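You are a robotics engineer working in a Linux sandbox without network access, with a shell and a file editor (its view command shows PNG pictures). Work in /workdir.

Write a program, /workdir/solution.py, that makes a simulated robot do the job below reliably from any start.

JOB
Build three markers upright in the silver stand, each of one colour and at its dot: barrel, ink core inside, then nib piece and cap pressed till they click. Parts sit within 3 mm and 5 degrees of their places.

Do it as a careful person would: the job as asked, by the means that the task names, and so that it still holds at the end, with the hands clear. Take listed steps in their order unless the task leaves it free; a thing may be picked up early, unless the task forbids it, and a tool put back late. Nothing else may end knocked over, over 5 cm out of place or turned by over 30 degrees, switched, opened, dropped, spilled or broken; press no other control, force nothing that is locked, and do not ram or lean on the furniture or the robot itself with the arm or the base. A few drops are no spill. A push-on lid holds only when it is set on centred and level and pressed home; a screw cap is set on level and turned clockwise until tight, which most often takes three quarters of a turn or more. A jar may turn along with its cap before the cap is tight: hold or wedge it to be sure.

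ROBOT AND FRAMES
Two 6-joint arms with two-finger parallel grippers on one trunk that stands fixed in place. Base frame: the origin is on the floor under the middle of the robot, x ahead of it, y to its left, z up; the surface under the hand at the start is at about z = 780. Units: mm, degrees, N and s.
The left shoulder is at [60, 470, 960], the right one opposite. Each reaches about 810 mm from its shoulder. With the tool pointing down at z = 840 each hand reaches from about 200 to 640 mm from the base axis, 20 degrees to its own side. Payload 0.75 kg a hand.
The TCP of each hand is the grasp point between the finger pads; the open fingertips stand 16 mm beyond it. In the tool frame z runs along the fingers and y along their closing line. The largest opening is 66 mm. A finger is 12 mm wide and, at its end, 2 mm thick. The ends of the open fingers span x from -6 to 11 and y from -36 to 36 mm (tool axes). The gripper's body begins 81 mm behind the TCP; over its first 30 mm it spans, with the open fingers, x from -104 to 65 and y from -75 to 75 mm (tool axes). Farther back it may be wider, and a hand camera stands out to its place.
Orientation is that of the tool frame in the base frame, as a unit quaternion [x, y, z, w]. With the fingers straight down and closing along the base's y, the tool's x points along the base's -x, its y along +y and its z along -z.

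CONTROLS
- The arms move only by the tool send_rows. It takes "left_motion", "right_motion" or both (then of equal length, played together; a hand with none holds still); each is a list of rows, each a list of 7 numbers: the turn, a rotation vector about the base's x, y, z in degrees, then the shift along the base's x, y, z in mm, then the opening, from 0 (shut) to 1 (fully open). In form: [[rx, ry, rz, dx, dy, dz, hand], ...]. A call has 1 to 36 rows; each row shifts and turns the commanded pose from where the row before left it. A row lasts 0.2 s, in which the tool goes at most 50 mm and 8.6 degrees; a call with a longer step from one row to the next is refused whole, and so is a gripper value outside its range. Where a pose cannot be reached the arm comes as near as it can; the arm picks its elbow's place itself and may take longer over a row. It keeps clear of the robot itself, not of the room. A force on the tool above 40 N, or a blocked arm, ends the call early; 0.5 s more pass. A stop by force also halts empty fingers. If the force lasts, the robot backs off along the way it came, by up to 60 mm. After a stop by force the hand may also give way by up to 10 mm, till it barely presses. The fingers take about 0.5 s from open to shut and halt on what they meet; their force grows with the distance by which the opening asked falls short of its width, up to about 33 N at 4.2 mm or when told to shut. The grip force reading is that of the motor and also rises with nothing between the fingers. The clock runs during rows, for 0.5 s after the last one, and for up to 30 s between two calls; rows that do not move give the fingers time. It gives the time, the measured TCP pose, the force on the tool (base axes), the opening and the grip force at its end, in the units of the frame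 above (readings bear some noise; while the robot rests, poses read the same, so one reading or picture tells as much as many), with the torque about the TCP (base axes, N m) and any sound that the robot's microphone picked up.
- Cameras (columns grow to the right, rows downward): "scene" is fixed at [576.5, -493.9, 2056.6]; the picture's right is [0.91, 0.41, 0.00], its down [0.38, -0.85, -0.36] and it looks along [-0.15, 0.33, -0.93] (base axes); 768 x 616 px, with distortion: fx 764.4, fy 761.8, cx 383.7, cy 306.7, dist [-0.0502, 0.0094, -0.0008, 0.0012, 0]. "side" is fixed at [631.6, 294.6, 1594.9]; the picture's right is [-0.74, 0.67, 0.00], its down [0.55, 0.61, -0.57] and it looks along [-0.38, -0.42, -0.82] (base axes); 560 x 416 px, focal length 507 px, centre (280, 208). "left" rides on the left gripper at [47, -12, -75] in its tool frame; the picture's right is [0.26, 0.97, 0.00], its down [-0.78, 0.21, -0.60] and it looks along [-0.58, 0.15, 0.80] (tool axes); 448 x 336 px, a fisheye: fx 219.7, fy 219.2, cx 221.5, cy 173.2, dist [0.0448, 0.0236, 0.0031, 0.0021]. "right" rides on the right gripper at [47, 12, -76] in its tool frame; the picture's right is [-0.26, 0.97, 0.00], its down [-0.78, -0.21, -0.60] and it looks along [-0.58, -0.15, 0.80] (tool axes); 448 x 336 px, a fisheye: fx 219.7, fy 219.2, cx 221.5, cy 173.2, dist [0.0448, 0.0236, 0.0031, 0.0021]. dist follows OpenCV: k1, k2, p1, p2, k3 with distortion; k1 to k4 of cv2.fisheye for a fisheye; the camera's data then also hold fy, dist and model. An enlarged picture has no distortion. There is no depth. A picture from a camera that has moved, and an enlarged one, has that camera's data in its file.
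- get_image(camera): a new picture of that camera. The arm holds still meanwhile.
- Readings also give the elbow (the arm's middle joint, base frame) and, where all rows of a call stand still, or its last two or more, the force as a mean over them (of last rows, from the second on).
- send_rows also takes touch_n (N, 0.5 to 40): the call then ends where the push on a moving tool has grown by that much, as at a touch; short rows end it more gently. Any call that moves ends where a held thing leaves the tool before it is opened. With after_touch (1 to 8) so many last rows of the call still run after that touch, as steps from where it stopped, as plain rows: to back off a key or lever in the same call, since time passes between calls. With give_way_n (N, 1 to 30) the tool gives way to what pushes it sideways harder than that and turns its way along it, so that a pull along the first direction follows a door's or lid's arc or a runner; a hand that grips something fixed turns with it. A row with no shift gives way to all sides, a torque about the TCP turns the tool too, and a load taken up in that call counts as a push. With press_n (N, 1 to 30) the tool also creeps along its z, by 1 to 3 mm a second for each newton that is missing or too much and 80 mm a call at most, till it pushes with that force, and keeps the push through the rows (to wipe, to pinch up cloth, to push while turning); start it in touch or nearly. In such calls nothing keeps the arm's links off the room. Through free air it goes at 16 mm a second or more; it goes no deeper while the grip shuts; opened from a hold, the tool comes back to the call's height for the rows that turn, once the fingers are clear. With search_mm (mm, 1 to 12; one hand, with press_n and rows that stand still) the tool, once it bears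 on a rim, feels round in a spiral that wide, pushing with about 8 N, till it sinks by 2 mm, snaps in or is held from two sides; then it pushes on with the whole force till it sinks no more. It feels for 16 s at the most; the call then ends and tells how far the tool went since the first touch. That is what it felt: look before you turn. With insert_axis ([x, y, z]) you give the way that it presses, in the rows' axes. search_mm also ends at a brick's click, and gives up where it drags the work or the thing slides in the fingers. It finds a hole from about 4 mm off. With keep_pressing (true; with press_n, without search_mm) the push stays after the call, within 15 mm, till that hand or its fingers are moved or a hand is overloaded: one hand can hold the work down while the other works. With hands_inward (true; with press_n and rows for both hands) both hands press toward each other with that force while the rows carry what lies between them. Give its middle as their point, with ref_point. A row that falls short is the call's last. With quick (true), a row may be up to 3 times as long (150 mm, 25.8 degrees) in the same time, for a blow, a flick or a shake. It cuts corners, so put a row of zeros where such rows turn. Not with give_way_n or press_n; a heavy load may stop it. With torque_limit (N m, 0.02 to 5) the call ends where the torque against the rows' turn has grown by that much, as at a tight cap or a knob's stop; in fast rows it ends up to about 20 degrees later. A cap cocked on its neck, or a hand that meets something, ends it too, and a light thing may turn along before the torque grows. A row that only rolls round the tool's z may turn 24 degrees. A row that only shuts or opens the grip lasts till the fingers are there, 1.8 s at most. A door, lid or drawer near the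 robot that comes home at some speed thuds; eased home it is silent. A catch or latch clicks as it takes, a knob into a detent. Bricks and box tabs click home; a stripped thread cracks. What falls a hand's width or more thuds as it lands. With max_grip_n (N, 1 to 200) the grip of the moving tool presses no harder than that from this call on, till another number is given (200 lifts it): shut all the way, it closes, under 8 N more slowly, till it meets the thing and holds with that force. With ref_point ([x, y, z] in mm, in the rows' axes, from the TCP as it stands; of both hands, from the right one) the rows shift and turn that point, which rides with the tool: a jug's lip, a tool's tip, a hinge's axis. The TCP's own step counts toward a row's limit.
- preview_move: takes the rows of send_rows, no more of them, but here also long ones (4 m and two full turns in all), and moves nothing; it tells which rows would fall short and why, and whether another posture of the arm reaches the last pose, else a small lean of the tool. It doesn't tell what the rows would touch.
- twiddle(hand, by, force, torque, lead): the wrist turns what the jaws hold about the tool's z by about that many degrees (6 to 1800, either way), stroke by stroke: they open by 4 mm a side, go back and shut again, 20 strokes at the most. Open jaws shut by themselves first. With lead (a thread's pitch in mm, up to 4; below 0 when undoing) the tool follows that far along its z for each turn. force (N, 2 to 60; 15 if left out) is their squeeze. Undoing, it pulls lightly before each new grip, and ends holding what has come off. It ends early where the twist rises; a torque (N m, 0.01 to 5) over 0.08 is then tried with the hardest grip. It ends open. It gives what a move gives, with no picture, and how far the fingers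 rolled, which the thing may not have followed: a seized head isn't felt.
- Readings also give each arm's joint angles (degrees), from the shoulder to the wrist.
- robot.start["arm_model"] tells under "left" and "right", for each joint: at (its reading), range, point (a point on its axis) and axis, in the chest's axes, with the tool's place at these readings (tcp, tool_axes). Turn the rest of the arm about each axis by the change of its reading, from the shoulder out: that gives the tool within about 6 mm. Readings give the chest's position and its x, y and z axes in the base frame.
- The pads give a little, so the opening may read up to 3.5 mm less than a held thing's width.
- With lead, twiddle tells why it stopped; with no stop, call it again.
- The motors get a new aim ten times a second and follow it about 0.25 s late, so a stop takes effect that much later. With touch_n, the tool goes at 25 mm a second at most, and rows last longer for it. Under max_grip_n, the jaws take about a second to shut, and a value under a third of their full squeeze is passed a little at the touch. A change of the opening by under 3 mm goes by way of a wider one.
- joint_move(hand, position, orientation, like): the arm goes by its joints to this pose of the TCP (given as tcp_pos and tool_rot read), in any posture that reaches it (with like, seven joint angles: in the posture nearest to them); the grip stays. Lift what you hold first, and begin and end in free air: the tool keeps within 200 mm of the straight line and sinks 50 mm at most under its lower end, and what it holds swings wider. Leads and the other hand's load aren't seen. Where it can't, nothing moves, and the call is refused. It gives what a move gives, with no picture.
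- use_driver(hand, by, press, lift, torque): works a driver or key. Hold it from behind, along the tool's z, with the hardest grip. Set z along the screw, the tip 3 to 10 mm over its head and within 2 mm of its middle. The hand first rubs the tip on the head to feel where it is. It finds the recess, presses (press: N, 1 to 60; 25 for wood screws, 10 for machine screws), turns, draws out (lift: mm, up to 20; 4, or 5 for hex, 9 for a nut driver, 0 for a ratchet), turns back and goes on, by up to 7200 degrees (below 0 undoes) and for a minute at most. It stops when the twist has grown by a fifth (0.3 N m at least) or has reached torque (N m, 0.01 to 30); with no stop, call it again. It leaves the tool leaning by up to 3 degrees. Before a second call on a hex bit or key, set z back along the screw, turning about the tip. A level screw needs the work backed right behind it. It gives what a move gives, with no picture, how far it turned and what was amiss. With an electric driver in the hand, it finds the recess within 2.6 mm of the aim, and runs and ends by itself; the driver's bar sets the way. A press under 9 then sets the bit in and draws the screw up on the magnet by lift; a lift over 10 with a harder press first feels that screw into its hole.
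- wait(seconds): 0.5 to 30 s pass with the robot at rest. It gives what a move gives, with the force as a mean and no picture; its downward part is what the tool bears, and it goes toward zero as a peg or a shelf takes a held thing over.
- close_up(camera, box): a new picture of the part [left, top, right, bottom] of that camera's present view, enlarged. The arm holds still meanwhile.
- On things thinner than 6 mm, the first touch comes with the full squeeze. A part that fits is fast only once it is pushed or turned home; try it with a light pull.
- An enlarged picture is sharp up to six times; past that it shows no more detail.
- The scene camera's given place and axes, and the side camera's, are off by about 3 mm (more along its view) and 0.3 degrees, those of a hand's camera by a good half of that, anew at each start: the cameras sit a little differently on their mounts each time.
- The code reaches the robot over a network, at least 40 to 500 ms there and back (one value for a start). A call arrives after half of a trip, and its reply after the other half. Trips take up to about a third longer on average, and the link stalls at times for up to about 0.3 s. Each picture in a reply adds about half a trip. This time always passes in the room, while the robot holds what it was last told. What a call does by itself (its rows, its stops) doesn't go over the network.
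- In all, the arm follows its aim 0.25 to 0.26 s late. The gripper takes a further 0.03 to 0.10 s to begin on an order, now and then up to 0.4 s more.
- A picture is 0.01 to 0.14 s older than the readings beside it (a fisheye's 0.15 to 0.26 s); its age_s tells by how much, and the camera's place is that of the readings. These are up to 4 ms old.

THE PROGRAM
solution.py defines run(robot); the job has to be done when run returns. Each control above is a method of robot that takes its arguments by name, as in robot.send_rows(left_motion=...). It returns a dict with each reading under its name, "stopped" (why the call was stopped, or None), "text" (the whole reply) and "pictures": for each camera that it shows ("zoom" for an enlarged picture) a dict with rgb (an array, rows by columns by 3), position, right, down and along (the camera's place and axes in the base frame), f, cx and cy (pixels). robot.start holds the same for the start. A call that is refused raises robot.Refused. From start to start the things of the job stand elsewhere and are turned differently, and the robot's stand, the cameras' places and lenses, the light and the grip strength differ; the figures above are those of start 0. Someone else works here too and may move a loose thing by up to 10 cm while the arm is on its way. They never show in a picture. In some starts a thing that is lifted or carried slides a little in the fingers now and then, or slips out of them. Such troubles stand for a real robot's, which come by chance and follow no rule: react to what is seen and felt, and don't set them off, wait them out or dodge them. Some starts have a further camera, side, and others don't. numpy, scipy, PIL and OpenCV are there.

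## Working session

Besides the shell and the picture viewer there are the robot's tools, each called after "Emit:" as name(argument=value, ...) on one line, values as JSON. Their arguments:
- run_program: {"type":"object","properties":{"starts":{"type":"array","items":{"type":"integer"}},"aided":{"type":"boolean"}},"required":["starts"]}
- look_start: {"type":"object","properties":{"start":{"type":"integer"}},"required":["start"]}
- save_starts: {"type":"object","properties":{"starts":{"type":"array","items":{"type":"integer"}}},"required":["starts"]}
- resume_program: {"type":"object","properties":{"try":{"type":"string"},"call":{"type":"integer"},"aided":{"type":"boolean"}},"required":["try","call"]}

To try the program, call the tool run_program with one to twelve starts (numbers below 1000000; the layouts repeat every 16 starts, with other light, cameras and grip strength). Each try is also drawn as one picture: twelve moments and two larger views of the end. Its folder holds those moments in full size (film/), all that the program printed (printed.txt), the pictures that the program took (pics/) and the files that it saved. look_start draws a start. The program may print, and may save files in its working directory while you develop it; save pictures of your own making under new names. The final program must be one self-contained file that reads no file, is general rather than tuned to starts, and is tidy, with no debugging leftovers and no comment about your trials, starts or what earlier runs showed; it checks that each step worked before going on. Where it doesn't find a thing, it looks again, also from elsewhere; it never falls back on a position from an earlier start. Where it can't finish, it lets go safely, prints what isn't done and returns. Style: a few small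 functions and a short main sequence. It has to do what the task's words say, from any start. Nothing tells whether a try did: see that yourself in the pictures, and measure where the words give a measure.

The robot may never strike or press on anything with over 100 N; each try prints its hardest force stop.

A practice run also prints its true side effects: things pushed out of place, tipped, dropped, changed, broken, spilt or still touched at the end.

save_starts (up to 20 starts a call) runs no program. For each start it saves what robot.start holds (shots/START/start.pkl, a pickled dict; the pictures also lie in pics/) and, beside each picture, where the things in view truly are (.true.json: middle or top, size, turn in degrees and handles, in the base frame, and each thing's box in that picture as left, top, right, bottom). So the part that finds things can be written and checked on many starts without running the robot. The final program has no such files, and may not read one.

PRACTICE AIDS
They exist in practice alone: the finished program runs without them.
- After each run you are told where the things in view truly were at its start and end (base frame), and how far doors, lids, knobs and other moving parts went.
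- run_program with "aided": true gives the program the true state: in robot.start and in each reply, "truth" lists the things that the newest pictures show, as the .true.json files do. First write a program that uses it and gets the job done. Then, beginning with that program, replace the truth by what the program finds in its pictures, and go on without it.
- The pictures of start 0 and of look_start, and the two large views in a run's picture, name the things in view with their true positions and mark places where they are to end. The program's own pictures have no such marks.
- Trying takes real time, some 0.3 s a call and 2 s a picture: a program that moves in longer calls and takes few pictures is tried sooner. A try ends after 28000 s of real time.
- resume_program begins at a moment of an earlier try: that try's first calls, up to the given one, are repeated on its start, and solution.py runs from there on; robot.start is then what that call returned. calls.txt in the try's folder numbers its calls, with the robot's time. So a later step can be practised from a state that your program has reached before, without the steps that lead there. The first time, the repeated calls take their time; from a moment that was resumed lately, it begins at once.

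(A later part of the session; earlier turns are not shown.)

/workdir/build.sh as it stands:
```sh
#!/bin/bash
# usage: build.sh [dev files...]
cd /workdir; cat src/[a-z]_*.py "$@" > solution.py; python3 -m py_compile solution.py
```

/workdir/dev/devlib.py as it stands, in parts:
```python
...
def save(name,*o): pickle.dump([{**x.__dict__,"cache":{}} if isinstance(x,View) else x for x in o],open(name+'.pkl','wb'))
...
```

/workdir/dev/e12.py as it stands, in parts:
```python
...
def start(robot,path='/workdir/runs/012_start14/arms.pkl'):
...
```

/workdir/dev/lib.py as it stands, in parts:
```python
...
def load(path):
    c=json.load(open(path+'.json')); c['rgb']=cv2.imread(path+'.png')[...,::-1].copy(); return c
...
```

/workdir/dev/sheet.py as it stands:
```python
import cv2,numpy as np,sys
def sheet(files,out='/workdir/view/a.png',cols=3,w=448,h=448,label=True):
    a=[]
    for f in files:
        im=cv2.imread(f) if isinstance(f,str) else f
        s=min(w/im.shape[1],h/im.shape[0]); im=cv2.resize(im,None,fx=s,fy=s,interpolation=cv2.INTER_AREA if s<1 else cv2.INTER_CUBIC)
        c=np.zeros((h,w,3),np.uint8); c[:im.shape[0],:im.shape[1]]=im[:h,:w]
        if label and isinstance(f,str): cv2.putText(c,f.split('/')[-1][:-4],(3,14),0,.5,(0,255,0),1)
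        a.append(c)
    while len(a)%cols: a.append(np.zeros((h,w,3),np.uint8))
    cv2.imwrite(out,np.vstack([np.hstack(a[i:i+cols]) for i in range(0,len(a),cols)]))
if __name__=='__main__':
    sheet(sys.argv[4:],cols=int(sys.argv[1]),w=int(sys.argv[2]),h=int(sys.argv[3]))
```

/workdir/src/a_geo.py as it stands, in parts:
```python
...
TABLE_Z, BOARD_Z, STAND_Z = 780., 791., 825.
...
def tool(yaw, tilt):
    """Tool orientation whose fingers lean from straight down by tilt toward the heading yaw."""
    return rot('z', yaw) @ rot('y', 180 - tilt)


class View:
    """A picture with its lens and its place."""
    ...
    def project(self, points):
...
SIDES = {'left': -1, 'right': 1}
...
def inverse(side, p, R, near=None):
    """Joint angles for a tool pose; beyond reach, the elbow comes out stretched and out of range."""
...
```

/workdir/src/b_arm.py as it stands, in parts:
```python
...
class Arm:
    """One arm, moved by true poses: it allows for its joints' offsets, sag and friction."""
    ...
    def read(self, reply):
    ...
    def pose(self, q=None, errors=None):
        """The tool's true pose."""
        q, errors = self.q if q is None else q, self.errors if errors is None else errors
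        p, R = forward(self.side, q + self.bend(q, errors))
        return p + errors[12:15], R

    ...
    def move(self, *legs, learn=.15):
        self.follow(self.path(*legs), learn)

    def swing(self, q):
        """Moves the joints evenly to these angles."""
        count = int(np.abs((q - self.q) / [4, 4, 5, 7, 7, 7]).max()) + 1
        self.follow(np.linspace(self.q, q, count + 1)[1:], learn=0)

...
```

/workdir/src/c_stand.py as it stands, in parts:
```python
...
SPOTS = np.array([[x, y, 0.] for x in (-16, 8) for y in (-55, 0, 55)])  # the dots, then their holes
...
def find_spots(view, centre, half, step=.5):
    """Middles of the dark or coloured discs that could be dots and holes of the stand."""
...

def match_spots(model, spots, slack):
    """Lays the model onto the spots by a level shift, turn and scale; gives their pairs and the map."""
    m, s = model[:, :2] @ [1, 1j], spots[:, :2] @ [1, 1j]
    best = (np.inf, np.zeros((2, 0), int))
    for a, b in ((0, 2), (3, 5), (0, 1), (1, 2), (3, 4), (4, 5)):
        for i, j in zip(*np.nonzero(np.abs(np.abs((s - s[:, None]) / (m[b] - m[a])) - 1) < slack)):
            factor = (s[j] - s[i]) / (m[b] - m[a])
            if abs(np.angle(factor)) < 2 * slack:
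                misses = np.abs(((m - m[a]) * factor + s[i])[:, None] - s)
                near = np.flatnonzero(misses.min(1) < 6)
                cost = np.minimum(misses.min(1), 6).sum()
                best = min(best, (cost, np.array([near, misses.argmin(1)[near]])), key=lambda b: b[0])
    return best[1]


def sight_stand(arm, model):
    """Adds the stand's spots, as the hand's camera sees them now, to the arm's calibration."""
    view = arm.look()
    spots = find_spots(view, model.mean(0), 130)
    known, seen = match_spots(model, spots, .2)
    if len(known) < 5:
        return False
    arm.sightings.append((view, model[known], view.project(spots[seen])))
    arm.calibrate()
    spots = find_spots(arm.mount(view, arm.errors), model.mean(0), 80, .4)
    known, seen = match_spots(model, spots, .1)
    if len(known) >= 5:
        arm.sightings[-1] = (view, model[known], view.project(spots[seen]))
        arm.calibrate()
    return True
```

```bash
cd /workdir; cat src/d_parts.py src/f_handle.py
```

```text
# ------------------------------------------------------------------- parts

# Hue, its tolerance, and the saturations between which a colour begins, all in log chroma.
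COLOURS = {'red': (-5, 28, .5, .75), 'purple': (55, 35, .15, .35), 'blue': (128, 37, .15, .35)}
TINTED, DARK, PLAIN = range(3)
# Each kind as a stack of cones from its foot up: height and radius at both ends, and the surface.
SHAPES = {
    'barrel': [(0, 5.7, .8, 6.5, TINTED), (.8, 6.5, 50, 6.5, TINTED), (50, 6.5, 72, 6.5, PLAIN),
               (72, 6.5, 100, 6.5, TINTED)],
    'core': [(0, 3, 1, 4, TINTED), (1, 4, 77, 4, TINTED), (77, 4, 78, 3, TINTED)],
    'nib': [(0, 3.4, 1.4, 4.5, DARK), (1.4, 4.5, 10, 4.5, DARK), (10, 6.5, 14, 6.5, TINTED),
            (14, 4.85, 25.8, 4.85, DARK), (25.8, 4.85, 27.3, 3.3, DARK), (27.3, 2.25, 31, 2.2, TINTED),
            (31, 2.2, 37, .6, TINTED)],
    'cap': [(0, 7, 34.2, 7, TINTED), (34.2, 7, 35, 6.2, TINTED)],
}


def across(axis):
    """Two unit vectors square to the axis and to each other; the first is level."""
    first = unit(np.cross(UP if abs(axis[2]) < .99 else [0, 1, 0], axis))
    return np.array([first, np.cross(axis, first)])


class Part:
    def __init__(self, kind, colour, foot, axis=UP):
        self.kind, self.colour, self.foot, self.axis = kind, colour, np.array(foot, float), axis
        self.length = SHAPES[kind][-1][2]
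        self.radius = max(cone[1] for cone in SHAPES[kind])

    def at(self, height):
        return self.foot + np.multiply.outer(height, self.axis)

    def placed(self, foot, axis=None):
        return Part(self.kind, self.colour, foot, self.axis if axis is None else axis)

    def cones(self):
        """Each cone as the points of its two rims, with its surface."""
        angles = np.linspace(0, 2 * np.pi, 32, endpoint=False)
        rim = np.c_[np.cos(angles), np.sin(angles)] @ across(self.axis)
        return [(np.vstack([self.at(z0) + r0 * rim, self.at(z1) + r1 * rim]), surface)
                for z0, r0, z1, r1, surface in SHAPES[self.kind]]


def likeness(view, colour):
    """For each pixel, how much it looks like each kind of surface of a part of this colour."""
    if colour not in view.cache:
        rgb = cv2.GaussianBlur(np.float32(view.rgb), (0, 0), .8) + 6
        u, v = np.log(rgb[..., 0] / rgb[..., 1]), np.log(rgb[..., 2] / rgb[..., 1])
        hue, tolerance, faint, full = COLOURS[colour]
        off_hue = np.abs(np.degrees(np.arctan2(v, u)) - hue)
        tinted = np.clip((tolerance - off_hue) / 12, 0, 1) * np.clip((np.hypot(u, v) - faint) / (full - faint), 0, 1)
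        dark = np.clip((85 - rgb.max(2)) / 35, 0, 1) * (1 - tinted)
        view.cache[colour] = np.float32(np.dstack([tinted, dark, 1 - tinted - dark]))
    return view.cache[colour]


def outline(view, part, others=(), blinds=(), floor=0):
    """Points of the part where the view should show an edge, their normals in it, and the surface inside."""
    cones = [(points, surface, owner) for owner in (part, *others) for points, surface in owner.cones()]
    cones.sort(key=lambda cone: -abs((cone[0].mean(0) - view.place) @ part.axis))
    cones += [(points, PLAIN, None) for points in blinds]
    labels, edges = np.zeros(view.rgb.shape[:2], np.uint8), []
    for label, (points, surface, owner) in enumerate(cones, 1):
        pixels = np.clip(view.project(points), -2e4, 2e4)
        hull = cv2.convexHull(np.float32(pixels), returnPoints=False)[:, 0]
        cv2.fillConvexPoly(labels, np.int32(16 * pixels[hull]), label, shift=4)
        if owner is part:
            ring = points[np.r_[hull, hull[0]]]
            walk = np.r_[0, np.cumsum(np.linalg.norm(np.diff(ring, axis=0), axis=1))]
            stops = np.arange(.4, walk[-1], .8)
            edges.append([[np.interp(stops + d, walk, c) for c in ring.T] for d in (0, .1)] + [[0 * stops + label] * 3])
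    points, ahead, own = np.concatenate(edges, 2).transpose(0, 2, 1)
    pixels, own = view.project(points), own[:, 0].astype(int)
    normals = unit(view.project(ahead) - pixels)[:, ::-1] * [1, -1]
    sides = np.rint(pixels + 2 * np.array([-normals, normals])).astype(int)
    inner, outer = labels[tuple(np.clip(sides[..., ::-1], 0, np.array(labels.shape) - 1).transpose(2, 0, 1))]
    surfaces = np.array([PLAIN] + [cone[1] for cone in cones])
    keep = (view.shows(pixels, 4) & (points[:, 2] > floor) & (inner <= own) & (outer < own)
            & (surfaces[outer] != surfaces[own]))
    return points[keep], normals[keep], surfaces[own[keep]]


def contrast(view, part, pixels, normals, surfaces):
    """How much the picture looks like the surface just inside these pixels, and just outside."""
    reach = max(1.5, pixels_per_mm(view, part.foot))
    like = view.sample(likeness(view, part.colour), pixels + reach * np.array([-normals, normals])[:, None])
    return (like * np.eye(3)[surfaces]).sum(-1)


def pixels_per_mm(view, point):
    return view.lens[0, 0] / np.linalg.norm(point - view.place)


def slide(view, part, shifts, **scene):
    """The part shifted to where its outline suits the picture best, and how well that is (up to 1)."""
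    points, normals, surfaces = outline(view, part, **scene)
    if len(points) < 15:
        return part, 0.
    points, normals, surfaces = (a[::len(points) // 100 + 1] for a in (points, normals, surfaces))
    pixels = view.project(points + shifts[:, None])
    inner, outer = contrast(view, part, pixels, normals, surfaces)
    weights = np.where(surfaces == TINTED, 1, .4)
    scores = ((inner - outer) * view.shows(pixels)) @ weights / weights.sum()
    return part.placed(part.foot + shifts[scores.argmax()]), scores.max()


def find_edges(view, part, width, **scene):
    """The outline's points and normals, with the pixel and strength of the edge seen near each."""
    points, normals, surfaces = outline(view, part, **scene)
    if len(points) < 15:
        return points[:0], normals[:0], normals[:0], surfaces[:0]
    steps = np.linspace(-1, 1, 25) * max(2.5, width * pixels_per_mm(view, part.foot))
    pixels = view.project(points) + steps[:, None, None] * normals
    image = cv2.GaussianBlur(np.float32(view.rgb), (0, 0), max(.7, steps[-1] / 12))
    rise = np.linalg.norm(view.sample(image, pixels + normals) - view.sample(image, pixels - normals), axis=-1)
    inner, outer = contrast(view, part, pixels, normals, surfaces)
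    best = np.clip((rise * (.1 + inner) * (1.1 - outer)).argmax(0), 2, 22)
    column = np.arange(len(points))
    best = np.clip(best + rise[best + np.array([[-1], [0], [1]]), column].argmax(0) - 1, 1, 23)
    before, peak, after = rise[best + np.array([[-1], [0], [1]]), column]
    fraction = np.clip((after - before) / np.maximum(4 * peak - 2 * before - 2 * after, 1e-6), -1, 1)
    strength = np.clip(peak / 25, 0, 1) * np.clip(inner - outer, 0, 1)[best, column] * (peak >= np.maximum(before, after))
    return points, normals, pixels[best, column] + (fraction * (steps[1] - steps[0]))[:, None] * normals, strength


def refine(view, part, freedom, pivot, widths=(2, 1.2, .7, .5, .5), **scene):
    """Fits the part to the picture's edges; gives it and the share of its outline that was found.

    Each row of freedom is a shift (mm) and a turn (degrees) about the height pivot by which the pose may be off.
    """
    start, amounts, share = part, np.zeros(len(freedom)), 0.
    centre = start.at(pivot)
    for width in widths:
        points, normals, edges, strength = find_edges(view, part, width, **scene)
        if not len(points):
            return start, 0.
        scale = pixels_per_mm(view, centre)
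        motions = freedom[:, None, :3] + np.cross(np.radians(freedom[:, None, 3:]), points - part.at(pivot))
        pixels = view.project(points)
        slopes = 100 * ((view.project(points + motions / 100) - pixels) * normals).sum(-1).T
        misses = ((edges - pixels) * normals).sum(-1)
        step, noise = 0 * amounts, max(.5, width * scale / 6)
        for spread in (4, 2, 1, 1):
            weights = strength / (noise ** 2 + ((misses - slopes @ step) / spread) ** 2) / 4
            step = np.linalg.solve(slopes.T * weights @ slopes + np.eye(len(step)), slopes.T * weights @ misses - amounts)
        amounts = amounts + step
        shift, twist = np.split(amounts @ freedom, 2)
        axis = spin(twist) @ start.axis
        part = start.placed(centre + shift - pivot * axis, axis)
        share = np.mean((strength > .2) & (np.abs(misses - slopes @ step) < max(1, .25 * scale)))
    return part, share


def loose(shift, tilt, axis=UP):
    """Freedom to shift along the base's axes and to tilt any way."""
    return np.vstack([np.c_[np.diag(shift), np.zeros((3, 3))], np.c_[np.zeros((2, 3)), tilt * across(axis)]])


def grid(reach, step, first=(1, 0, 0), second=(0, 1, 0)):
    ticks = np.arange(-reach, reach + .01, step)
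    return np.stack(np.meshgrid(ticks, ticks), -1).reshape(-1, 2) @ np.array([first, second], float)


def finger_blinds(pose, gap):
    """The two fingers as clouds of corners, a little larger than they are."""
    p, R = pose
    corners = np.array([[x, gap / 2 + y, z] for z, xs, ys in ((16, (-2, 10), (0, 4)), (-45, (-25, 26), (4, 27)))
                        for x in xs for y in ys])
    return [p + corners * [1, sign, 1] @ R.T for sign in (1, -1)]


# ---------------------------------------------------------------- handling

PAD = np.array([3.5, 0, 8])  # the middle between the pads, in the tool frame


def line_up(arm, point, goal, R, heights, tolerance):
    """Brings a point of the tool above the goal, so that lowering the shoulder alone would take it there."""
    for _ in range(30):
        motions, gap = arm.motions(point), goal - arm.place_of(point)
        fall = motions[1] / motions[1, 2]
        miss = (gap - gap[2] * fall)[:2]
        if not heights[0] < -gap[2] < heights[1] or np.linalg.norm(miss) > 4:
            p = goal + np.mean(heights) * fall - R @ point
            arm.move((p, R, 4))
        elif np.linalg.norm(miss) < tolerance:
            return True
        else:
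            effects = (motions - motions[:, 2:] * fall)[:, :2]
            options = [(np.linalg.lstsq(effects[[0, j]].T, miss, rcond=None)[0], j, weight)
                       for j, weight in ((2, 4), (3, 1.3), (4, 1))]
            angles, joint, _ = min(options, key=lambda option: abs(option[0][1]) * option[2])
            step = np.zeros(6)
            step[[0, joint]] = angles
            step[np.linalg.norm(step[:, None] * effects, axis=1) < .6 * tolerance] = 0
            arm.follow([arm.q + .8 * step])
    return False


def lower(arm, point, height, push=8):
    """Lowers a point of the tool by the shoulder alone, which leaves the other joints at rest.

    It ends at the height, or where the aim has gone push mm beyond something that is in the way.
    """
    rate, resting = arm.motions(point)[1, 2], arm.aim
    ahead = arm.leads(arm.q)[0, 1]
    aim = arm.q[1] + ahead
    arm.play([np.r_[resting[0], aim - .3, resting[2:]]], rest=0)
    while (left := arm.place_of(point)[2] - height) > .8 and (aim - arm.q[1] - ahead) * -rate < push:
        goal = aim + min(left, 6) / -rate
        arm.play([np.r_[resting[0], angle, resting[2:]] for angle in np.linspace(aim, goal, 3)[1:]])
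        aim = goal
    arm.follow([arm.q])
    return left < 2
```

```bash
cd /workdir; cat dev/devlib.py dev/e12.py dev/e12a.py
```

```text
import pickle,os
np.set_printoptions(precision=2, suppress=True, linewidth=170)
def truth(r): return {t['name']:t for t in r.get('truth') or []}
def tell(a,tag=''):
    r=a.reply; h=a.side
    print(tag,'p',a.pose()[0],'F',np.array(r[h+'_wrist_force']),'T',np.array(r[h+'_torque']),'gap',a.gap,'gf',r[h+'_grasp_force'],'c-q',a.aim-a.q, r['stopped'] or '', *[l for l in r['text'].split('\n') if not l.startswith(('left','right','chest','t:'))])
def save(name,*o): pickle.dump([{**x.__dict__,"cache":{}} if isinstance(x,View) else x for x in o],open(name+'.pkl','wb'))
def loadview(path):
    o=pickle.load(open(path,'rb')); v=View.__new__(View); v.__dict__.update(o[0]); v.cache={}; return v,*o[1:]
def savepic(name,rgb): cv2.imwrite(name+'.png',rgb[...,::-1])
def dump(arms,name):
    save(name,[{k:v for k,v in a.__dict__.items() if k not in('robot','sightings','reply','ref')} for a in arms])
def restore(arms,path):
    for a,d in zip(arms,pickle.load(open(path,'rb'))[0]): a.__dict__.update(d)
def show(robot,names,cam='scene',box=None):
    r=robot.get_image(camera=cam) if box is None else robot.close_up(camera=cam,box=box)
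    for n,t in truth(r).items():
        if any(k in n for k in names): print('   TRUE',n,t['centre'],'tilt',t.get('tilt'),t.get('foot_top_z'))
def radial(a,p): return heading(p-shoulder(a.side))
def cal_views(a,S,n=7):
    c=[]
    for dy in range(-80,81,20):
      for tilt in (0,15,30,45,60):
        for off in (-10,10,25):
          R=tool(radial(a,S)+dy,tilt); v=R@rot('y',off)@np.array([-.58,0,.8]); p=S-R@[47,0,-75]; p=p+v*(max(925,925-(R@[65,0,-73])[2])-p[2])/v[2]
          q=a.joints(p,R)
          if (q>JOINT_RANGE[0]).all() and (q<JOINT_RANGE[1]).all() and q[4]>18 and v[2]<-.55: c.append(q)
    c=np.array(c); W=np.array([2,2,2,.7,1,.5])
    out=[c[np.argmin(np.linalg.norm((c-c.mean(0))*W,axis=1))]]
    while len(out)<n: out.append(c[np.argmax(np.min([np.linalg.norm((c-o)*W,axis=1) for o in out],0))])
    return [out[0]]+sorted(out[1:],key=lambda q:q[0])
PAD=np.array([3.5,0,8.])
def zoom(a,P,size,name=None):
    """close-up round point P, size mm wide"""
    v=a.ref; v.q=a.q; a.mount(v,a.errors); c=v.project(np.array(P,float)); h=max(37,size/2*220/np.linalg.norm(P-v.place))
    box=np.clip([c[0]-h,c[1]-h,c[0]+h,c[1]+h],0,[448,336,448,336])
    w=a.look(box)
    if name: save(name,w,a.pose())
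    return w
def watch(b,P,tilt=45,d=200):
    R=tool(radial(b,P),tilt); v=R@rot('y',-20)@np.array([-.58,0,.8]); p=P-d*v-R@[47,0,-75]
    b.swing(b.joints(p,R)); tell(b,'watch')
def servo(a,p,R,n=5,tol=.4):
    for i in range(n):
        e=a.pose()[0]-p
        if np.hypot(*e[:2])<tol and abs(e[2])<1.5: break
        a.move((p,R,3),learn=.3)
    print('  servo',i,a.pose()[0]-p)
def overlay(v,parts,scale=2,**scene):
    im=cv2.resize(v.rgb,None,fx=scale,fy=scale,interpolation=cv2.INTER_CUBIC)[...,::-1].copy()
    for p in parts:
        sc=dict(scene); sc['others']=[o for o in parts if o is not p]
        P,N,E,S=find_edges(v,p,.5,**sc)
        for u,e,s in zip(v.project(P),E,S):
            cv2.circle(im,tuple(np.int32((u+.5)*scale*16-8)),16,(0,255,0) if s>.2 and np.linalg.norm(u-e)<1 else (0,255,255) if s>.2 else (255,0,255),-1,cv2.LINE_AA,4)
    for b in scene.get('blinds',()): cv2.polylines(im,[np.int32(cv2.convexHull(np.float32(v.project(b)*scale)))],True,(255,255,0))
    return im
def ps(p): return f'{p.colour} {p.kind} foot {p.foot} top {p.at(p.length)} lean {np.degrees(p.axis[:2])}'
def unwrap(v,p,z0,z1,half=10,res=20,rad=0):
    """picture on the plane through the axis facing the camera (rad>0: on the cylinder)"""
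    d=v.place-p.at((z0+z1)/2); n=unit(d-(d@p.axis)*p.axis); s=np.cross(p.axis,n)
    X,Z=np.meshgrid(np.arange(-half*res,half*res)/res,np.arange(z1*res,z0*res,-1)/res)
    P=p.at(Z)+X[...,None]*s+np.sqrt(np.maximum(rad**2-X**2,0))[...,None]*n
    im=cv2.remap(v.rgb,np.float32(v.project(P)),None,cv2.INTER_CUBIC)[...,::-1].copy()
    for z in range(z0,z1+1):
        y=(z1-z)*res; cv2.line(im,(0,y),(25 if z%5==0 else 10,y),(0,255,0)); 
        if z%5==0: cv2.putText(im,str(z),(26,y+4),0,.45,(0,255,0))
    for x in range(-half,half): cv2.line(im,((x+half)*res,0),((x+half)*res,20 if x%5==0 else 8),(0,255,0))
    return im
def hold(a,part):
    p,R=a.pose(); a.held=part.placed(R.T@(part.foot-p),R.T@part.axis)
def held(a):
    p,R=a.pose(); return a.held.placed(p+R@a.held.foot,R@a.held.axis)
N=[0]
def snap(a,P,size):
    N[0]+=1; return zoom(a,P,size,'v%02d'%N[0])
def pick(a,part,height,tilt,floor,size):
    P=part.at(height); R=tool(radial(a,P),tilt); p=P-R@PAD
    a.opening=.5; a.swing(a.joints(np.r_[(p-40*R[:,2])[:2],960],R)); a.move((p+45*UP,R,20),(p+25*UP,R,8))
    v=snap(a,part.at(part.length*.6),size); sc=dict(blinds=finger_blinds(a.pose(),a.gap),floor=floor)
    f,s=slide(v,part,grid(8,1),**sc); f,q=refine(v,f,loose([2,2,1],1),height,**sc); print('seen',ps(f),s,q)
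    savepic('o%02d'%N[0],overlay(v,[f],**sc)[...,::-1])
    n=a.calls; ok=line_up(a,PAD,f.at(height),R,(2,7),.7); r=lower(a,PAD,f.at(height)[2]); print('line up',ok,a.calls-n,a.place_of(PAD)-f.at(height),a.q)
    a.grip(0); tell(a,'grip'); hold(a,f); p,R=a.pose()
    a.move((p+30*UP,R,5),(np.r_[p[:2],975],R,20))
def see_held(a,v,others=()):
    h=held(a); p,R=a.pose(); sc=dict(blinds=finger_blinds(a.pose(),a.gap),others=others); pivot=(a.place_of(PAD)-h.foot)@h.axis
    f,s=slide(v,h,grid(5,1,R[:,0],R[:,2]),**sc)
    F=np.r_[np.c_[R.T*[[2],[1],[2]],np.zeros((3,3))],np.c_[np.zeros((2,3)),[4*R[:,1],1*np.cross(R[:,1],h.axis)]]]
    f,q=refine(v,f,F,pivot,**sc); hold(a,f); print('held',ps(f),round(s,2),round(q,2),'change',f.foot-h.foot,'in tool',a.held.at(pivot)); return f
def upright(a,R):
    ax=R@a.held.axis; return spin(np.degrees(np.cross(ax,UP)))@R
def put(a,goal,tilt,target,size,depth,off=(0,0),mouth=100):
    R=upright(a,tool(radial(a,goal),tilt)); p=goal+10*UP+14*R[:,1]-R@a.held.foot
    if held(a).foot[2]<goal[2]+20 or np.linalg.norm((a.pose()[0]-p)[:2])>40: a.move((np.r_[a.pose()[0][:2],p[2]+40],a.pose()[1],20),(p+40*UP,R,30))
    a.move((p,R,8))
    v=snap(a,goal+7*R[:,1]+size/8*UP,size); h=see_held(a,v,[target] if target else [])
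    sc=dict(blinds=finger_blinds(a.pose(),a.gap))
    if target:
        t,s=slide(v,target,grid(5,1),others=[h],**sc); t,q=refine(v,t,loose([2,2,1.5],1.5),t.length,others=[h],**sc); print('target',ps(t),round(s,2),round(q,2)); goal=t.at(mouth); R=upright(a,R); a.move((t.at(t.length)+8*UP-R@a.held.foot,R,5)); assert q>.3
    savepic('o%02d'%N[0],overlay(v,[h]+([t] if target else []),**sc)[...,::-1])
    R=upright(a,R); n=a.calls; goal=goal+rot('z',radial(a,goal))@[*off,0]
    ok=line_up(a,a.held.foot,goal,R,(2,7),.3); print('line up',ok,a.calls-n,held(a).foot-goal,a.q)
    r=lower(a,a.held.foot,goal[2]-depth); tell(a,'lowered'); print('   at',rot('z',-radial(a,goal))@(held(a).foot-goal))
    return goal,R,held(a).foot[2]<goal[2]-2.5
def start(robot,path='/workdir/runs/012_start14/arms.pkl'):
    arms=[Arm(robot,h) for h in SIDES]; restore(arms,path)
    for a in arms:
        a.read(robot.start); a.ref=a.look(); a.calls=0
        if isinstance(a.__dict__.get('held'),dict): d=a.held; a.held=Part(d['kind'],d['colour'],d['foot'],d['axis'])
    old=Arm.play
    def play(s,*x,**k): s.calls+=1; old(s,*x,**k)
    Arm.play=play
    return arms
def finish(arms):
    for a in arms:
        if 'held' in a.__dict__: a.held=a.held.__dict__
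    dump(arms,'arms')
def park(a):
    p,R=a.pose(); a.move((np.r_[p[:2],max(p[2],1000)],R,20)); a.swing(inverse(a.side,np.array([300,-430.*SIDES[a.side],1080]),tool(0,0)))

def press(a,goal,R,depth,limit=30,n=25):
    for i in range(n):
        now=held(a).foot; t=np.r_[goal[:2],now[2]-3.]
        if now[2]<goal[2]-depth: break
        q=a.joints(t-R@a.held.foot,R,a.q)
        a.play([a.aim+(q-a.q)*s for s in (.5,1)]); tell(a,'press'); print('     at',rot('z',-radial(a,goal))@(held(a).foot-goal),turn(a.pose()[1],R))
        if a.reply['stopped'] or a.reply[a.side+'_wrist_force'][2]>limit: break
def away(a,d=40):
    a.grip(30); a.follow([a.q]); tell(a,'open'); p,R=a.pose(); a.move((p+d*UP,R,8))
def run(robot):
    arms=L,Rr=start(robot); a=L
    pick(a,Part('barrel','blue',[505,118,791]),80,45,818,100)
    H=np.array([473,-55,825.])
    for i in range(3):
        goal,R,ok=put(a,H,45,None,90,6)
        if ok: break
        p,R=a.pose(); a.move((p+25*UP,R,5))
    a.move((goal-26*UP-R@a.held.foot,R,3),learn=0); away(a); park(a)
    a=Rr; B=Part('barrel','blue',[473,-55,797])
    pick(a,Part('core','blue',[505,-170,791]),66,30,818,80)
    for off in ((1.5,0),(0,1.5),(-1.5,0),(0,-2),(0,0)):
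        goal,R,ok=put(a,B.at(100),30,B,70,7,off); print('== OFF',off,ok)
        if off!=(0,0): p,R=a.pose(); a.move((p+25*UP,R,5))
    a.move((goal-50*UP-R@a.held.foot,R,4),learn=0); tell(a,'deep'); away(a); snap(a,goal,50); park(a); show(robot,['blue marker b','blue ink'])
    a=L
    pick(a,Part('nib','blue',[446,160,791]),25,40,0,55)
    watch(Rr,B.at(130),35,200)
    goal,R,ok=put(a,B.at(100),40,B,50,4); snap(Rr,B.at(110),50)
    press(a,goal,R,13,33); snap(Rr,B.at(110),50); show(robot,['blue'],'right'); away(a); park(a); park(Rr)
    a=Rr; Nb=Part('nib','blue',B.at(90))
    pick(a,Part('cap','blue',[432,-205,791]),24,30,0,55)
    watch(L,B.at(140),40,200)
    goal,R,ok=put(a,Nb.at(37),30,Nb,60,4,mouth=27); snap(L,B.at(120),60)
    press(a,goal,R,17,33); snap(L,B.at(120),60); show(robot,['blue'],'left'); away(a); park(a); snap(L,B.at(120),60);  park(L); show(robot,['blue'])
```

```bash
cd /workdir
python3 - <<'E'
import json
t=json.load(open('shots/0/pics/000_scene.true.json'))
for x in (t if isinstance(t,list) else t.get('things',t)): print(x)
E
ls runs/022_start14 runs/022_start14/pics | head -80; grep -l zoom runs/*/calls.txt | head; cat runs/022_start14/calls.txt | tail -5
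```

```text
{'name': 'red marker barrel', 'centre': [505.0, 20.0, 841.0], 'size': [13.0, 13.0, 100.0], 'yaw': -90.0, 'tilt': 0, 'foot_top_z': [791.0, 891.0], 'box': [467, 278, 480, 303]}
{'name': 'red ink core', 'centre': [505.0, -372.0, 830.0], 'size': [8.0, 8.0, 78.0], 'yaw': -90.0, 'tilt': 0, 'foot_top_z': [791.0, 869.0], 'box': [375, 500, 381, 510]}
{'name': 'purple marker barrel', 'centre': [505.0, 72.0, 841.0], 'size': [13.0, 13.0, 100.0], 'yaw': -90.0, 'tilt': 0, 'foot_top_z': [791.0, 891.0], 'box': [478, 252, 491, 278]}
{'name': 'purple ink core', 'centre': [505.0, -268.0, 830.0], 'size': [8.0, 8.0, 78.0], 'yaw': -90.0, 'tilt': 0, 'foot_top_z': [791.0, 869.0], 'box': [402, 439, 409, 451]}
{'name': 'blue marker barrel', 'centre': [505.0, -32.0, 841.0], 'size': [13.0, 13.0, 100.0], 'yaw': -90.0, 'tilt': 0, 'foot_top_z': [791.0, 891.0], 'box': [455, 304, 468, 328]}
{'name': 'blue ink core', 'centre': [505.0, -320.0, 830.0], 'size': [8.0, 8.0, 78.0], 'yaw': -90.0, 'tilt': 0, 'foot_top_z': [791.0, 869.0], 'box': [389, 469, 395, 481]}
{'name': 'red nib piece', 'centre': [428.0, 149.0, 786.0], 'size': [13.0, 13.0, 37.0], 'yaw': -151.0, 'tilt': 98, 'foot_top_z': [776.0, 796.0], 'box': [454, 221, 461, 239]}
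{'name': 'red marker cap', 'centre': [397.0, -227.0, 808.0], 'size': [14.0, 14.0, 35.0], 'yaw': -134.0, 'tilt': 0, 'foot_top_z': [791.0, 826.0], 'box': [351, 394, 360, 407]}
{'name': 'purple nib piece', 'centre': [387.0, -55.0, 809.0], 'size': [13.0, 13.0, 37.0], 'yaw': -56.0, 'tilt': 0, 'foot_top_z': [791.0, 828.0], 'box': [388, 307, 395, 316]}
{'name': 'purple marker cap', 'centre': [371.0, -313.0, 808.0], 'size': [14.0, 14.0, 35.0], 'yaw': 104.0, 'tilt': 0, 'foot_top_z': [791.0, 826.0], 'box': [314, 434, 324, 447]}
{'name': 'blue nib piece', 'centre': [393.0, -6.0, 809.0], 'size': [13.0, 13.0, 37.0], 'yaw': 152.0, 'tilt': 0, 'foot_top_z': [791.0, 828.0], 'box': [403, 283, 410, 294]}
{'name': 'blue marker cap', 'centre': [416.0, -443.0, 798.0], 'size': [14.0, 14.0, 35.0], 'yaw': 62.0, 'tilt': 0, 'foot_top_z': [780.0, 815.0], 'box': [304, 521, 315, 531]}
{'name': 'marker stand', 'centre': [465.0, -150.0, 808.0], 'size': [160.0, 60.0, 34.0], 'yaw': -90.0, 'tilt': 0, 'foot_top_z': [791.0, 825.0], 'box': [375, 325, 446, 427]}
{'name': 'marker parts board', 'centre': [450.0, -150.0, 796.0], 'size': [500.0, 200.0, 33.0], 'yaw': -90.0, 'tilt': 0, 'foot_top_z': [780.0, 813.0], 'box': [285, 235, 509, 537]}
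{'name': 'light green marker', 'centre': [676.0, -246.0, 790.0], 'size': [13.0, 13.0, 118.0], 'yaw': 157.0, 'tilt': 90, 'foot_top_z': [783.0, 797.0], 'box': [481, 453, 534, 506]}
runs/022_start14:
calls.txt
film
film.png
o01.png
o02.png
o03.png
o04.png
o05.png
o06.png
o07.png
o08.png
o10.png
o11.png
o14.png
o15.png
pics
printed.txt
solution.py
v01.pkl
v02.pkl
v03.pkl
v04.pkl
v05.pkl
v06.pkl
v07.pkl
v08.pkl
v09.pkl
v10.pkl
v11.pkl
v12.pkl
v13.pkl
v14.pkl
v15.pkl
v16.pkl
v17.pkl
v18.pkl

runs/022_start14/pics:
048_left.json
048_left.png
049_right.json
049_right.png
053_zoom.json
053_zoom.png
066_zoom.json
066_zoom.png
119_zoom.json
119_zoom.png
158_zoom.json
158_zoom.png
192_zoom.json
192_zoom.png
213_zoom.json
213_zoom.png
227_zoom.json
227_zoom.png
240_zoom.json
240_zoom.png
255_zoom.json
255_zoom.png
258_scene.json
258_scene.png
261_zoom.json
261_zoom.png
272_zoom.json
272_zoom.png
279_zoom.json
279_zoom.png
307_zoom.json
307_zoom.png
308_right.json
308_right.png
319_zoom.json
319_zoom.png
330_zoom.json
330_zoom.png
351_zoom.json
351_zoom.png
378_zoom.json
337 569.4 s send_rows
338 569.6 s close_up
339 572.4 s send_rows
340 576.1 s send_rows
341 576.3 s get_image
```

View /workdir/start0/pics/000_scene.png

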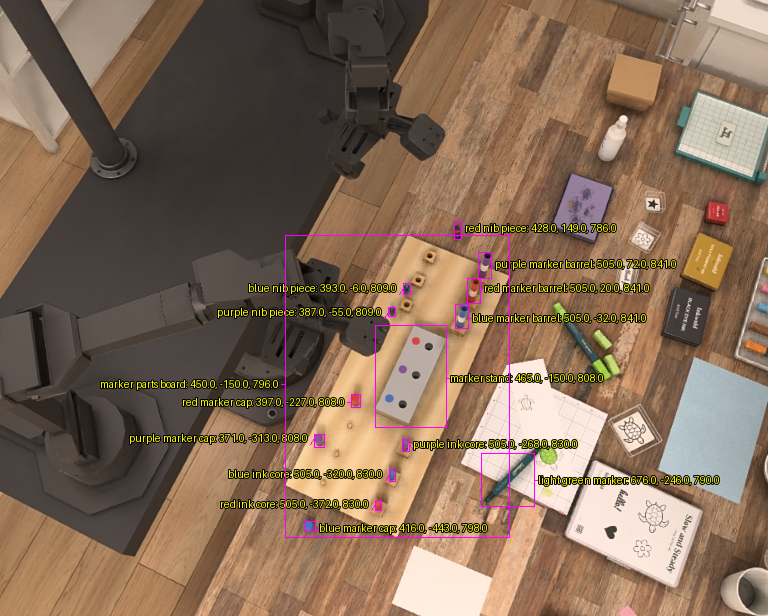

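```bash
cd /workdir; python3 - <<'E'
import pickle,json,numpy as np,glob
np.set_printoptions(precision=2,suppress=True)
for n in sorted(int(d.split('/')[1]) for d in glob.glob('shots/*')):
    s=pickle.load(open(f'shots/{n}/start.pkl','rb')); p=s['pictures']['scene']
    t=json.load(open(f'shots/{n}/pics/000_scene.true.json')); t=t if isinstance(t,list) else t['things']
    b=[x['centre'][:2] for x in t if 'board' in x['name']]
    print(n,np.round(p['position']),round(p['f']),p['rgb'].shape[:2],'side' in s['pictures'],b,np.round(s['left_tcp_pos']),np.round(s['right_tcp_pos']),[x['name'] for x in t if not any(k in x['name'] for k in('barrel','core','nib','cap','stand','board'))])
E
cat runs/022_start14/pics/258_scene.json; python3 dev/sheet.py 4 384 308 $(for n in 1 2 3 4 5 6 7 8 9 10 11 12; do echo shots/$n/pics/000_scene.png; done)
```

```text
0 [ 576. -494. 2057.] 764 (616, 768) True [[450.0, -150.0]] [ 285.   52. 1073.] [ 341. -242. 1087.] ['light green marker']
1 [ 575.  -74. 1711.] 706 (616, 768) True [[450.0, -150.0]] [ 284.   56. 1071.] [ 337. -248. 1110.] []
2 [ 209. -492. 2075.] 785 (616, 768) True [[400.0, -100.0]] [ 349.   59. 1014.] [ 329. -258. 1121.] ['dark green marker']
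3 [ 474. -200. 2094.] 785 (616, 768) True [[450.0, 0.0]] [ 372.  190. 1014.] [ 329. -132. 1015.] ['dark green marker']
4 [ 580. -117. 1729.] 785 (616, 768) True [[450.0, -50.0]] [ 276.   91. 1091.] [ 365. -204. 1015.] ['light green marker', 'white card panel']
5 [ 419.  144. 1744.] 682 (616, 768) True [[400.0, 0.0]] [ 401.  243. 1037.] [ 329. -129. 1015.] ['stamp scrubber']
6 [ 298. -344. 2067.] 785 (616, 768) True [[400.0, -50.0]] [ 321.  150. 1015.] [ 377. -180. 1015.] ['light green marker', 'white card panel']
7 [ 465. -121. 1733.] 624 (616, 768) True [[400.0, 50.0]] [ 364.  206. 1048.] [ 349.  -59. 1014.] ['light green marker']
8 [ 377.  -88. 1749.] 733 (616, 768) True [[500.0, 50.0]] [ 318.  156. 1053.] [ 275.  -91. 1082.] []
9 [ -45.  -60. 1681.] 782 (616, 768) True [[350.0, 0.0]] [ 358.  216. 1016.] [ 280.  -78. 1075.] ['dark green marker']
10 [  26. -281. 1716.] 752 (616, 768) True [[350.0, -50.0]] [ 328.  135. 1037.] [ 369. -196. 1015.] ['light green marker', 'white card panel']
11 [ 155. -144. 1783.] 714 (616, 768) True [[400.0, -150.0]] [ 351.   51. 1013.] [ 390. -294. 1086.] ['light green marker']
12 [ 304. -181. 1900.] 509 (616, 768) True [[500.0, -50.0]] [ 335.  708. 1054.] [ 319. -154. 1042.] ['gift box lid', 'spray button']
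13 [ 112. -144. 1769.] 687 (616, 768) True [[400.0, -150.0]] [ 289.   26. 1058.] [ 364. -346. 1078.] ['white card panel', 'light green marker']
14 [ 404.  193. 1754.] 669 (616, 768) True [[450.0, 0.0]] [ 325.  141. 1015.] [ 334. -116. 1051.] ['light green marker']
15 [ 351. -310. 2105.] 785 (616, 768) True [[450.0, -100.0]] [ 336.  113. 1040.] [ 360. -212. 1049.] ['light green marker']
16 [ 574.  -32. 1744.] 725 (616, 768) True [[450.0, -150.0]] [ 353.   23. 1013.] [ 275. -223. 1138.] ['dark green marker']
19 [ 674.  -36. 2071.] 785 (616, 768) True [[450.0, 0.0]] [ 326.  137. 1014.] [ 342.  -93. 1014.] ['light green marker']
27 [ 328.  321. 2044.] 785 (616, 768) True [[400.0, -150.0]] [ 354.    7. 1009.] [ 367. -323. 1075.] ['dark green marker']
31 [ 380.  312. 2050.] 785 (616, 768) True [[450.0, -100.0]] [ 349.   59. 1013.] [ 332. -254. 1103.] ['dark green marker']
1603 [ 520.  300. 1714.] 611 (616, 768) True [[450.0, 0.0]] [ 325.  141. 1043.] [ 273.  -99. 1087.] []
1611 [  -3. -100. 1745.] 777 (616, 768) True [[400.0, -150.0]] [ 353.   25. 1012.] [ 341. -242. 1098.] ['dark green marker']
160012 [ 532. -138. 1727.] 611 (616, 768) True [[500.0, -50.0]] [ 322.  146. 1050.] [ 327. -136. 1015.] []
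160015 [ 653. -307. 2050.] 785 (616, 768) True [[450.0, -100.0]] [ 347.   74. 1036.] [ 347. -233. 1085.] ['light green marker']
{"position": [403.6, 193.2, 1753.7], "right": [-0.8365, 0.548, 0.0], "down": [0.5325, 0.8129, -0.2361], "along": [-0.1294, -0.1975, -0.9717], "f": 668.6, "cx": 383.7, "cy": 306.7, "fy": 666.3, "dist": [-0.0502, 0.0094, -0.0008, 0.0012, 0], "model": "radial", "age_s": 0.041}
```

View /workdir/view/a.png

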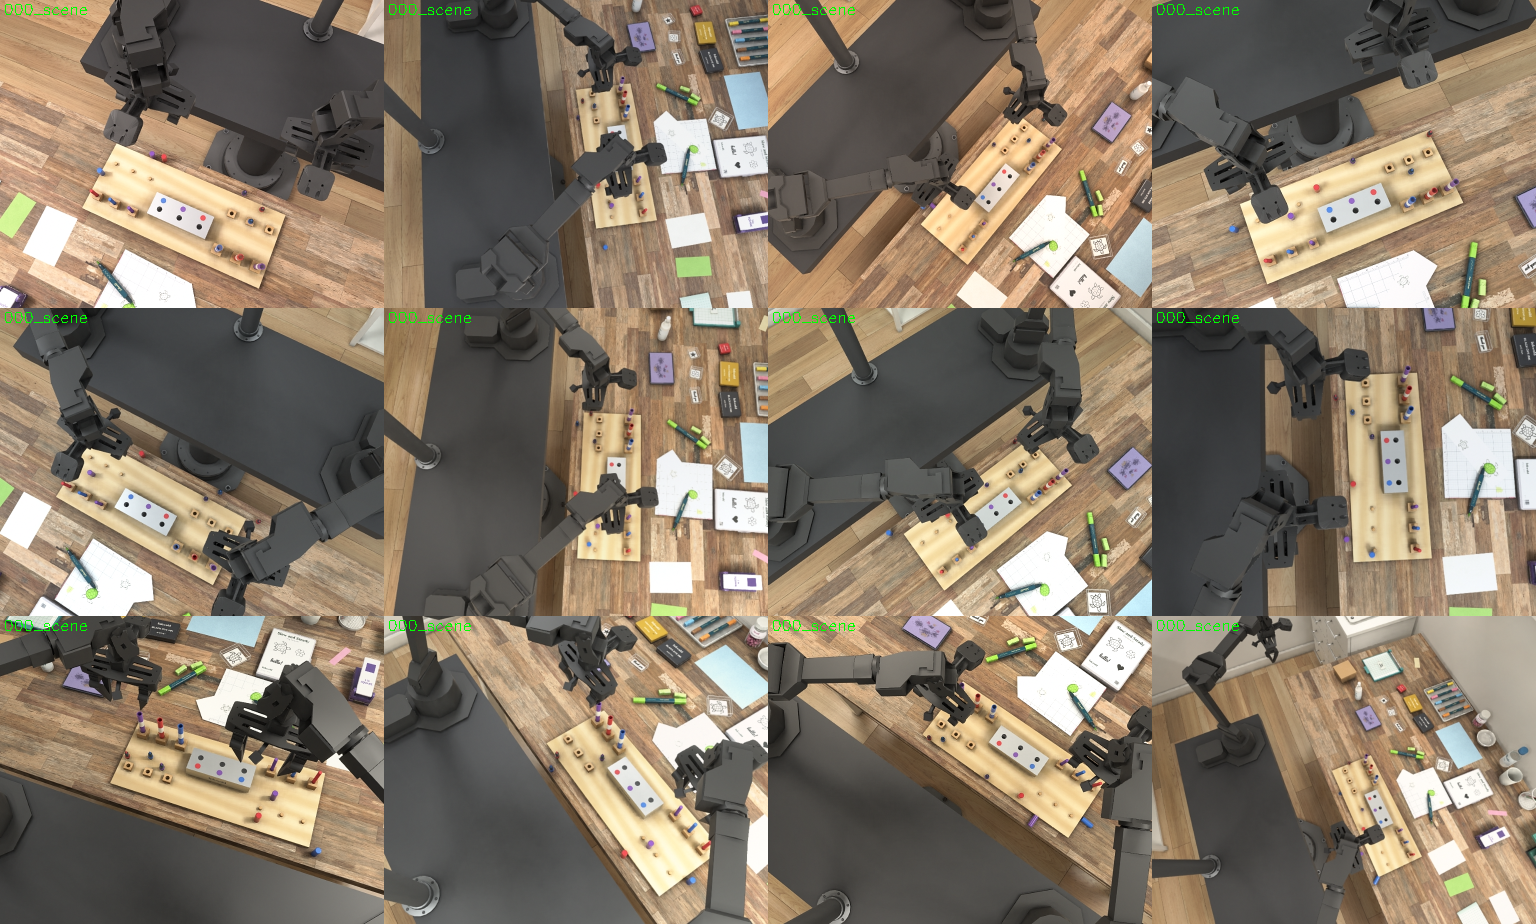

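```bash
cd /workdir; python3 - <<'E'
s=open('src/c_stand.py').read()
s=s.replace('''def match_spots(model, spots, slack):
    """Lays the model onto the spots by a level shift, turn and scale; gives their pairs and the map."""''','''def match_spots(model, spots, slack, degrees):
    """Lays the model onto the spots by a level shift, turn and scale; gives the numbers of those that pair up."""''')
s=s.replace("if abs(np.angle(factor)) < 2 * slack:","if abs(np.angle(factor, deg=True)) < degrees:")
s=s.replace("match_spots(model, spots, .2)","match_spots(model, spots, .2, 23)").replace("match_spots(model, spots, .1)","match_spots(model, spots, .1, 10)")
open('src/c_stand.py','w').write(s)
E
cat > dev/e13.py <<'E'
def run(robot):
    arms=[Arm(robot,h) for h in SIDES]
    for a in arms:
        p,R=a.pose(); a.move((np.r_[p[:2],max(p[2],1060)],R,20))
        a.swing(inverse(a.side,np.array([280,-600.*SIDES[a.side],1080]),tool(-30*SIDES[a.side],0)))
    v=View(robot.get_image(camera='scene')['pictures']['scene']); save('scene',v)
    spots=find_spots(v,np.array([430,0,STAND_Z]),330,1.)
    k,s=match_spots(SPOTS,spots,.08,90); print(len(spots),k,s)
    C=spots[s].mean(0)-SPOTS[k].mean(0); print(C)
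    n=0
    for x0,x1 in ((-235,-10),(-10,215)):
        for y0,y1 in ((-400,-133),(-133,133),(133,400)):
            px=v.project(np.array([[C[0]+x,C[1]+y,780] for x in (x0,x1) for y in (y0,y1)]))
            box=np.clip(np.r_[px.min(0)-3,px.max(0)+3],0,[768,616]*2)
            w=View(robot.close_up(camera='scene',box=[int(b) for b in box])['pictures']['zoom']); save('t%d'%n,w); n+=1
            if n<3: print(box,w.rgb.shape,w.lens[0,0]/(w.place[2]-780))
E
./build.sh dev/devlib.py dev/e13.py
```

```text
(no output)
```

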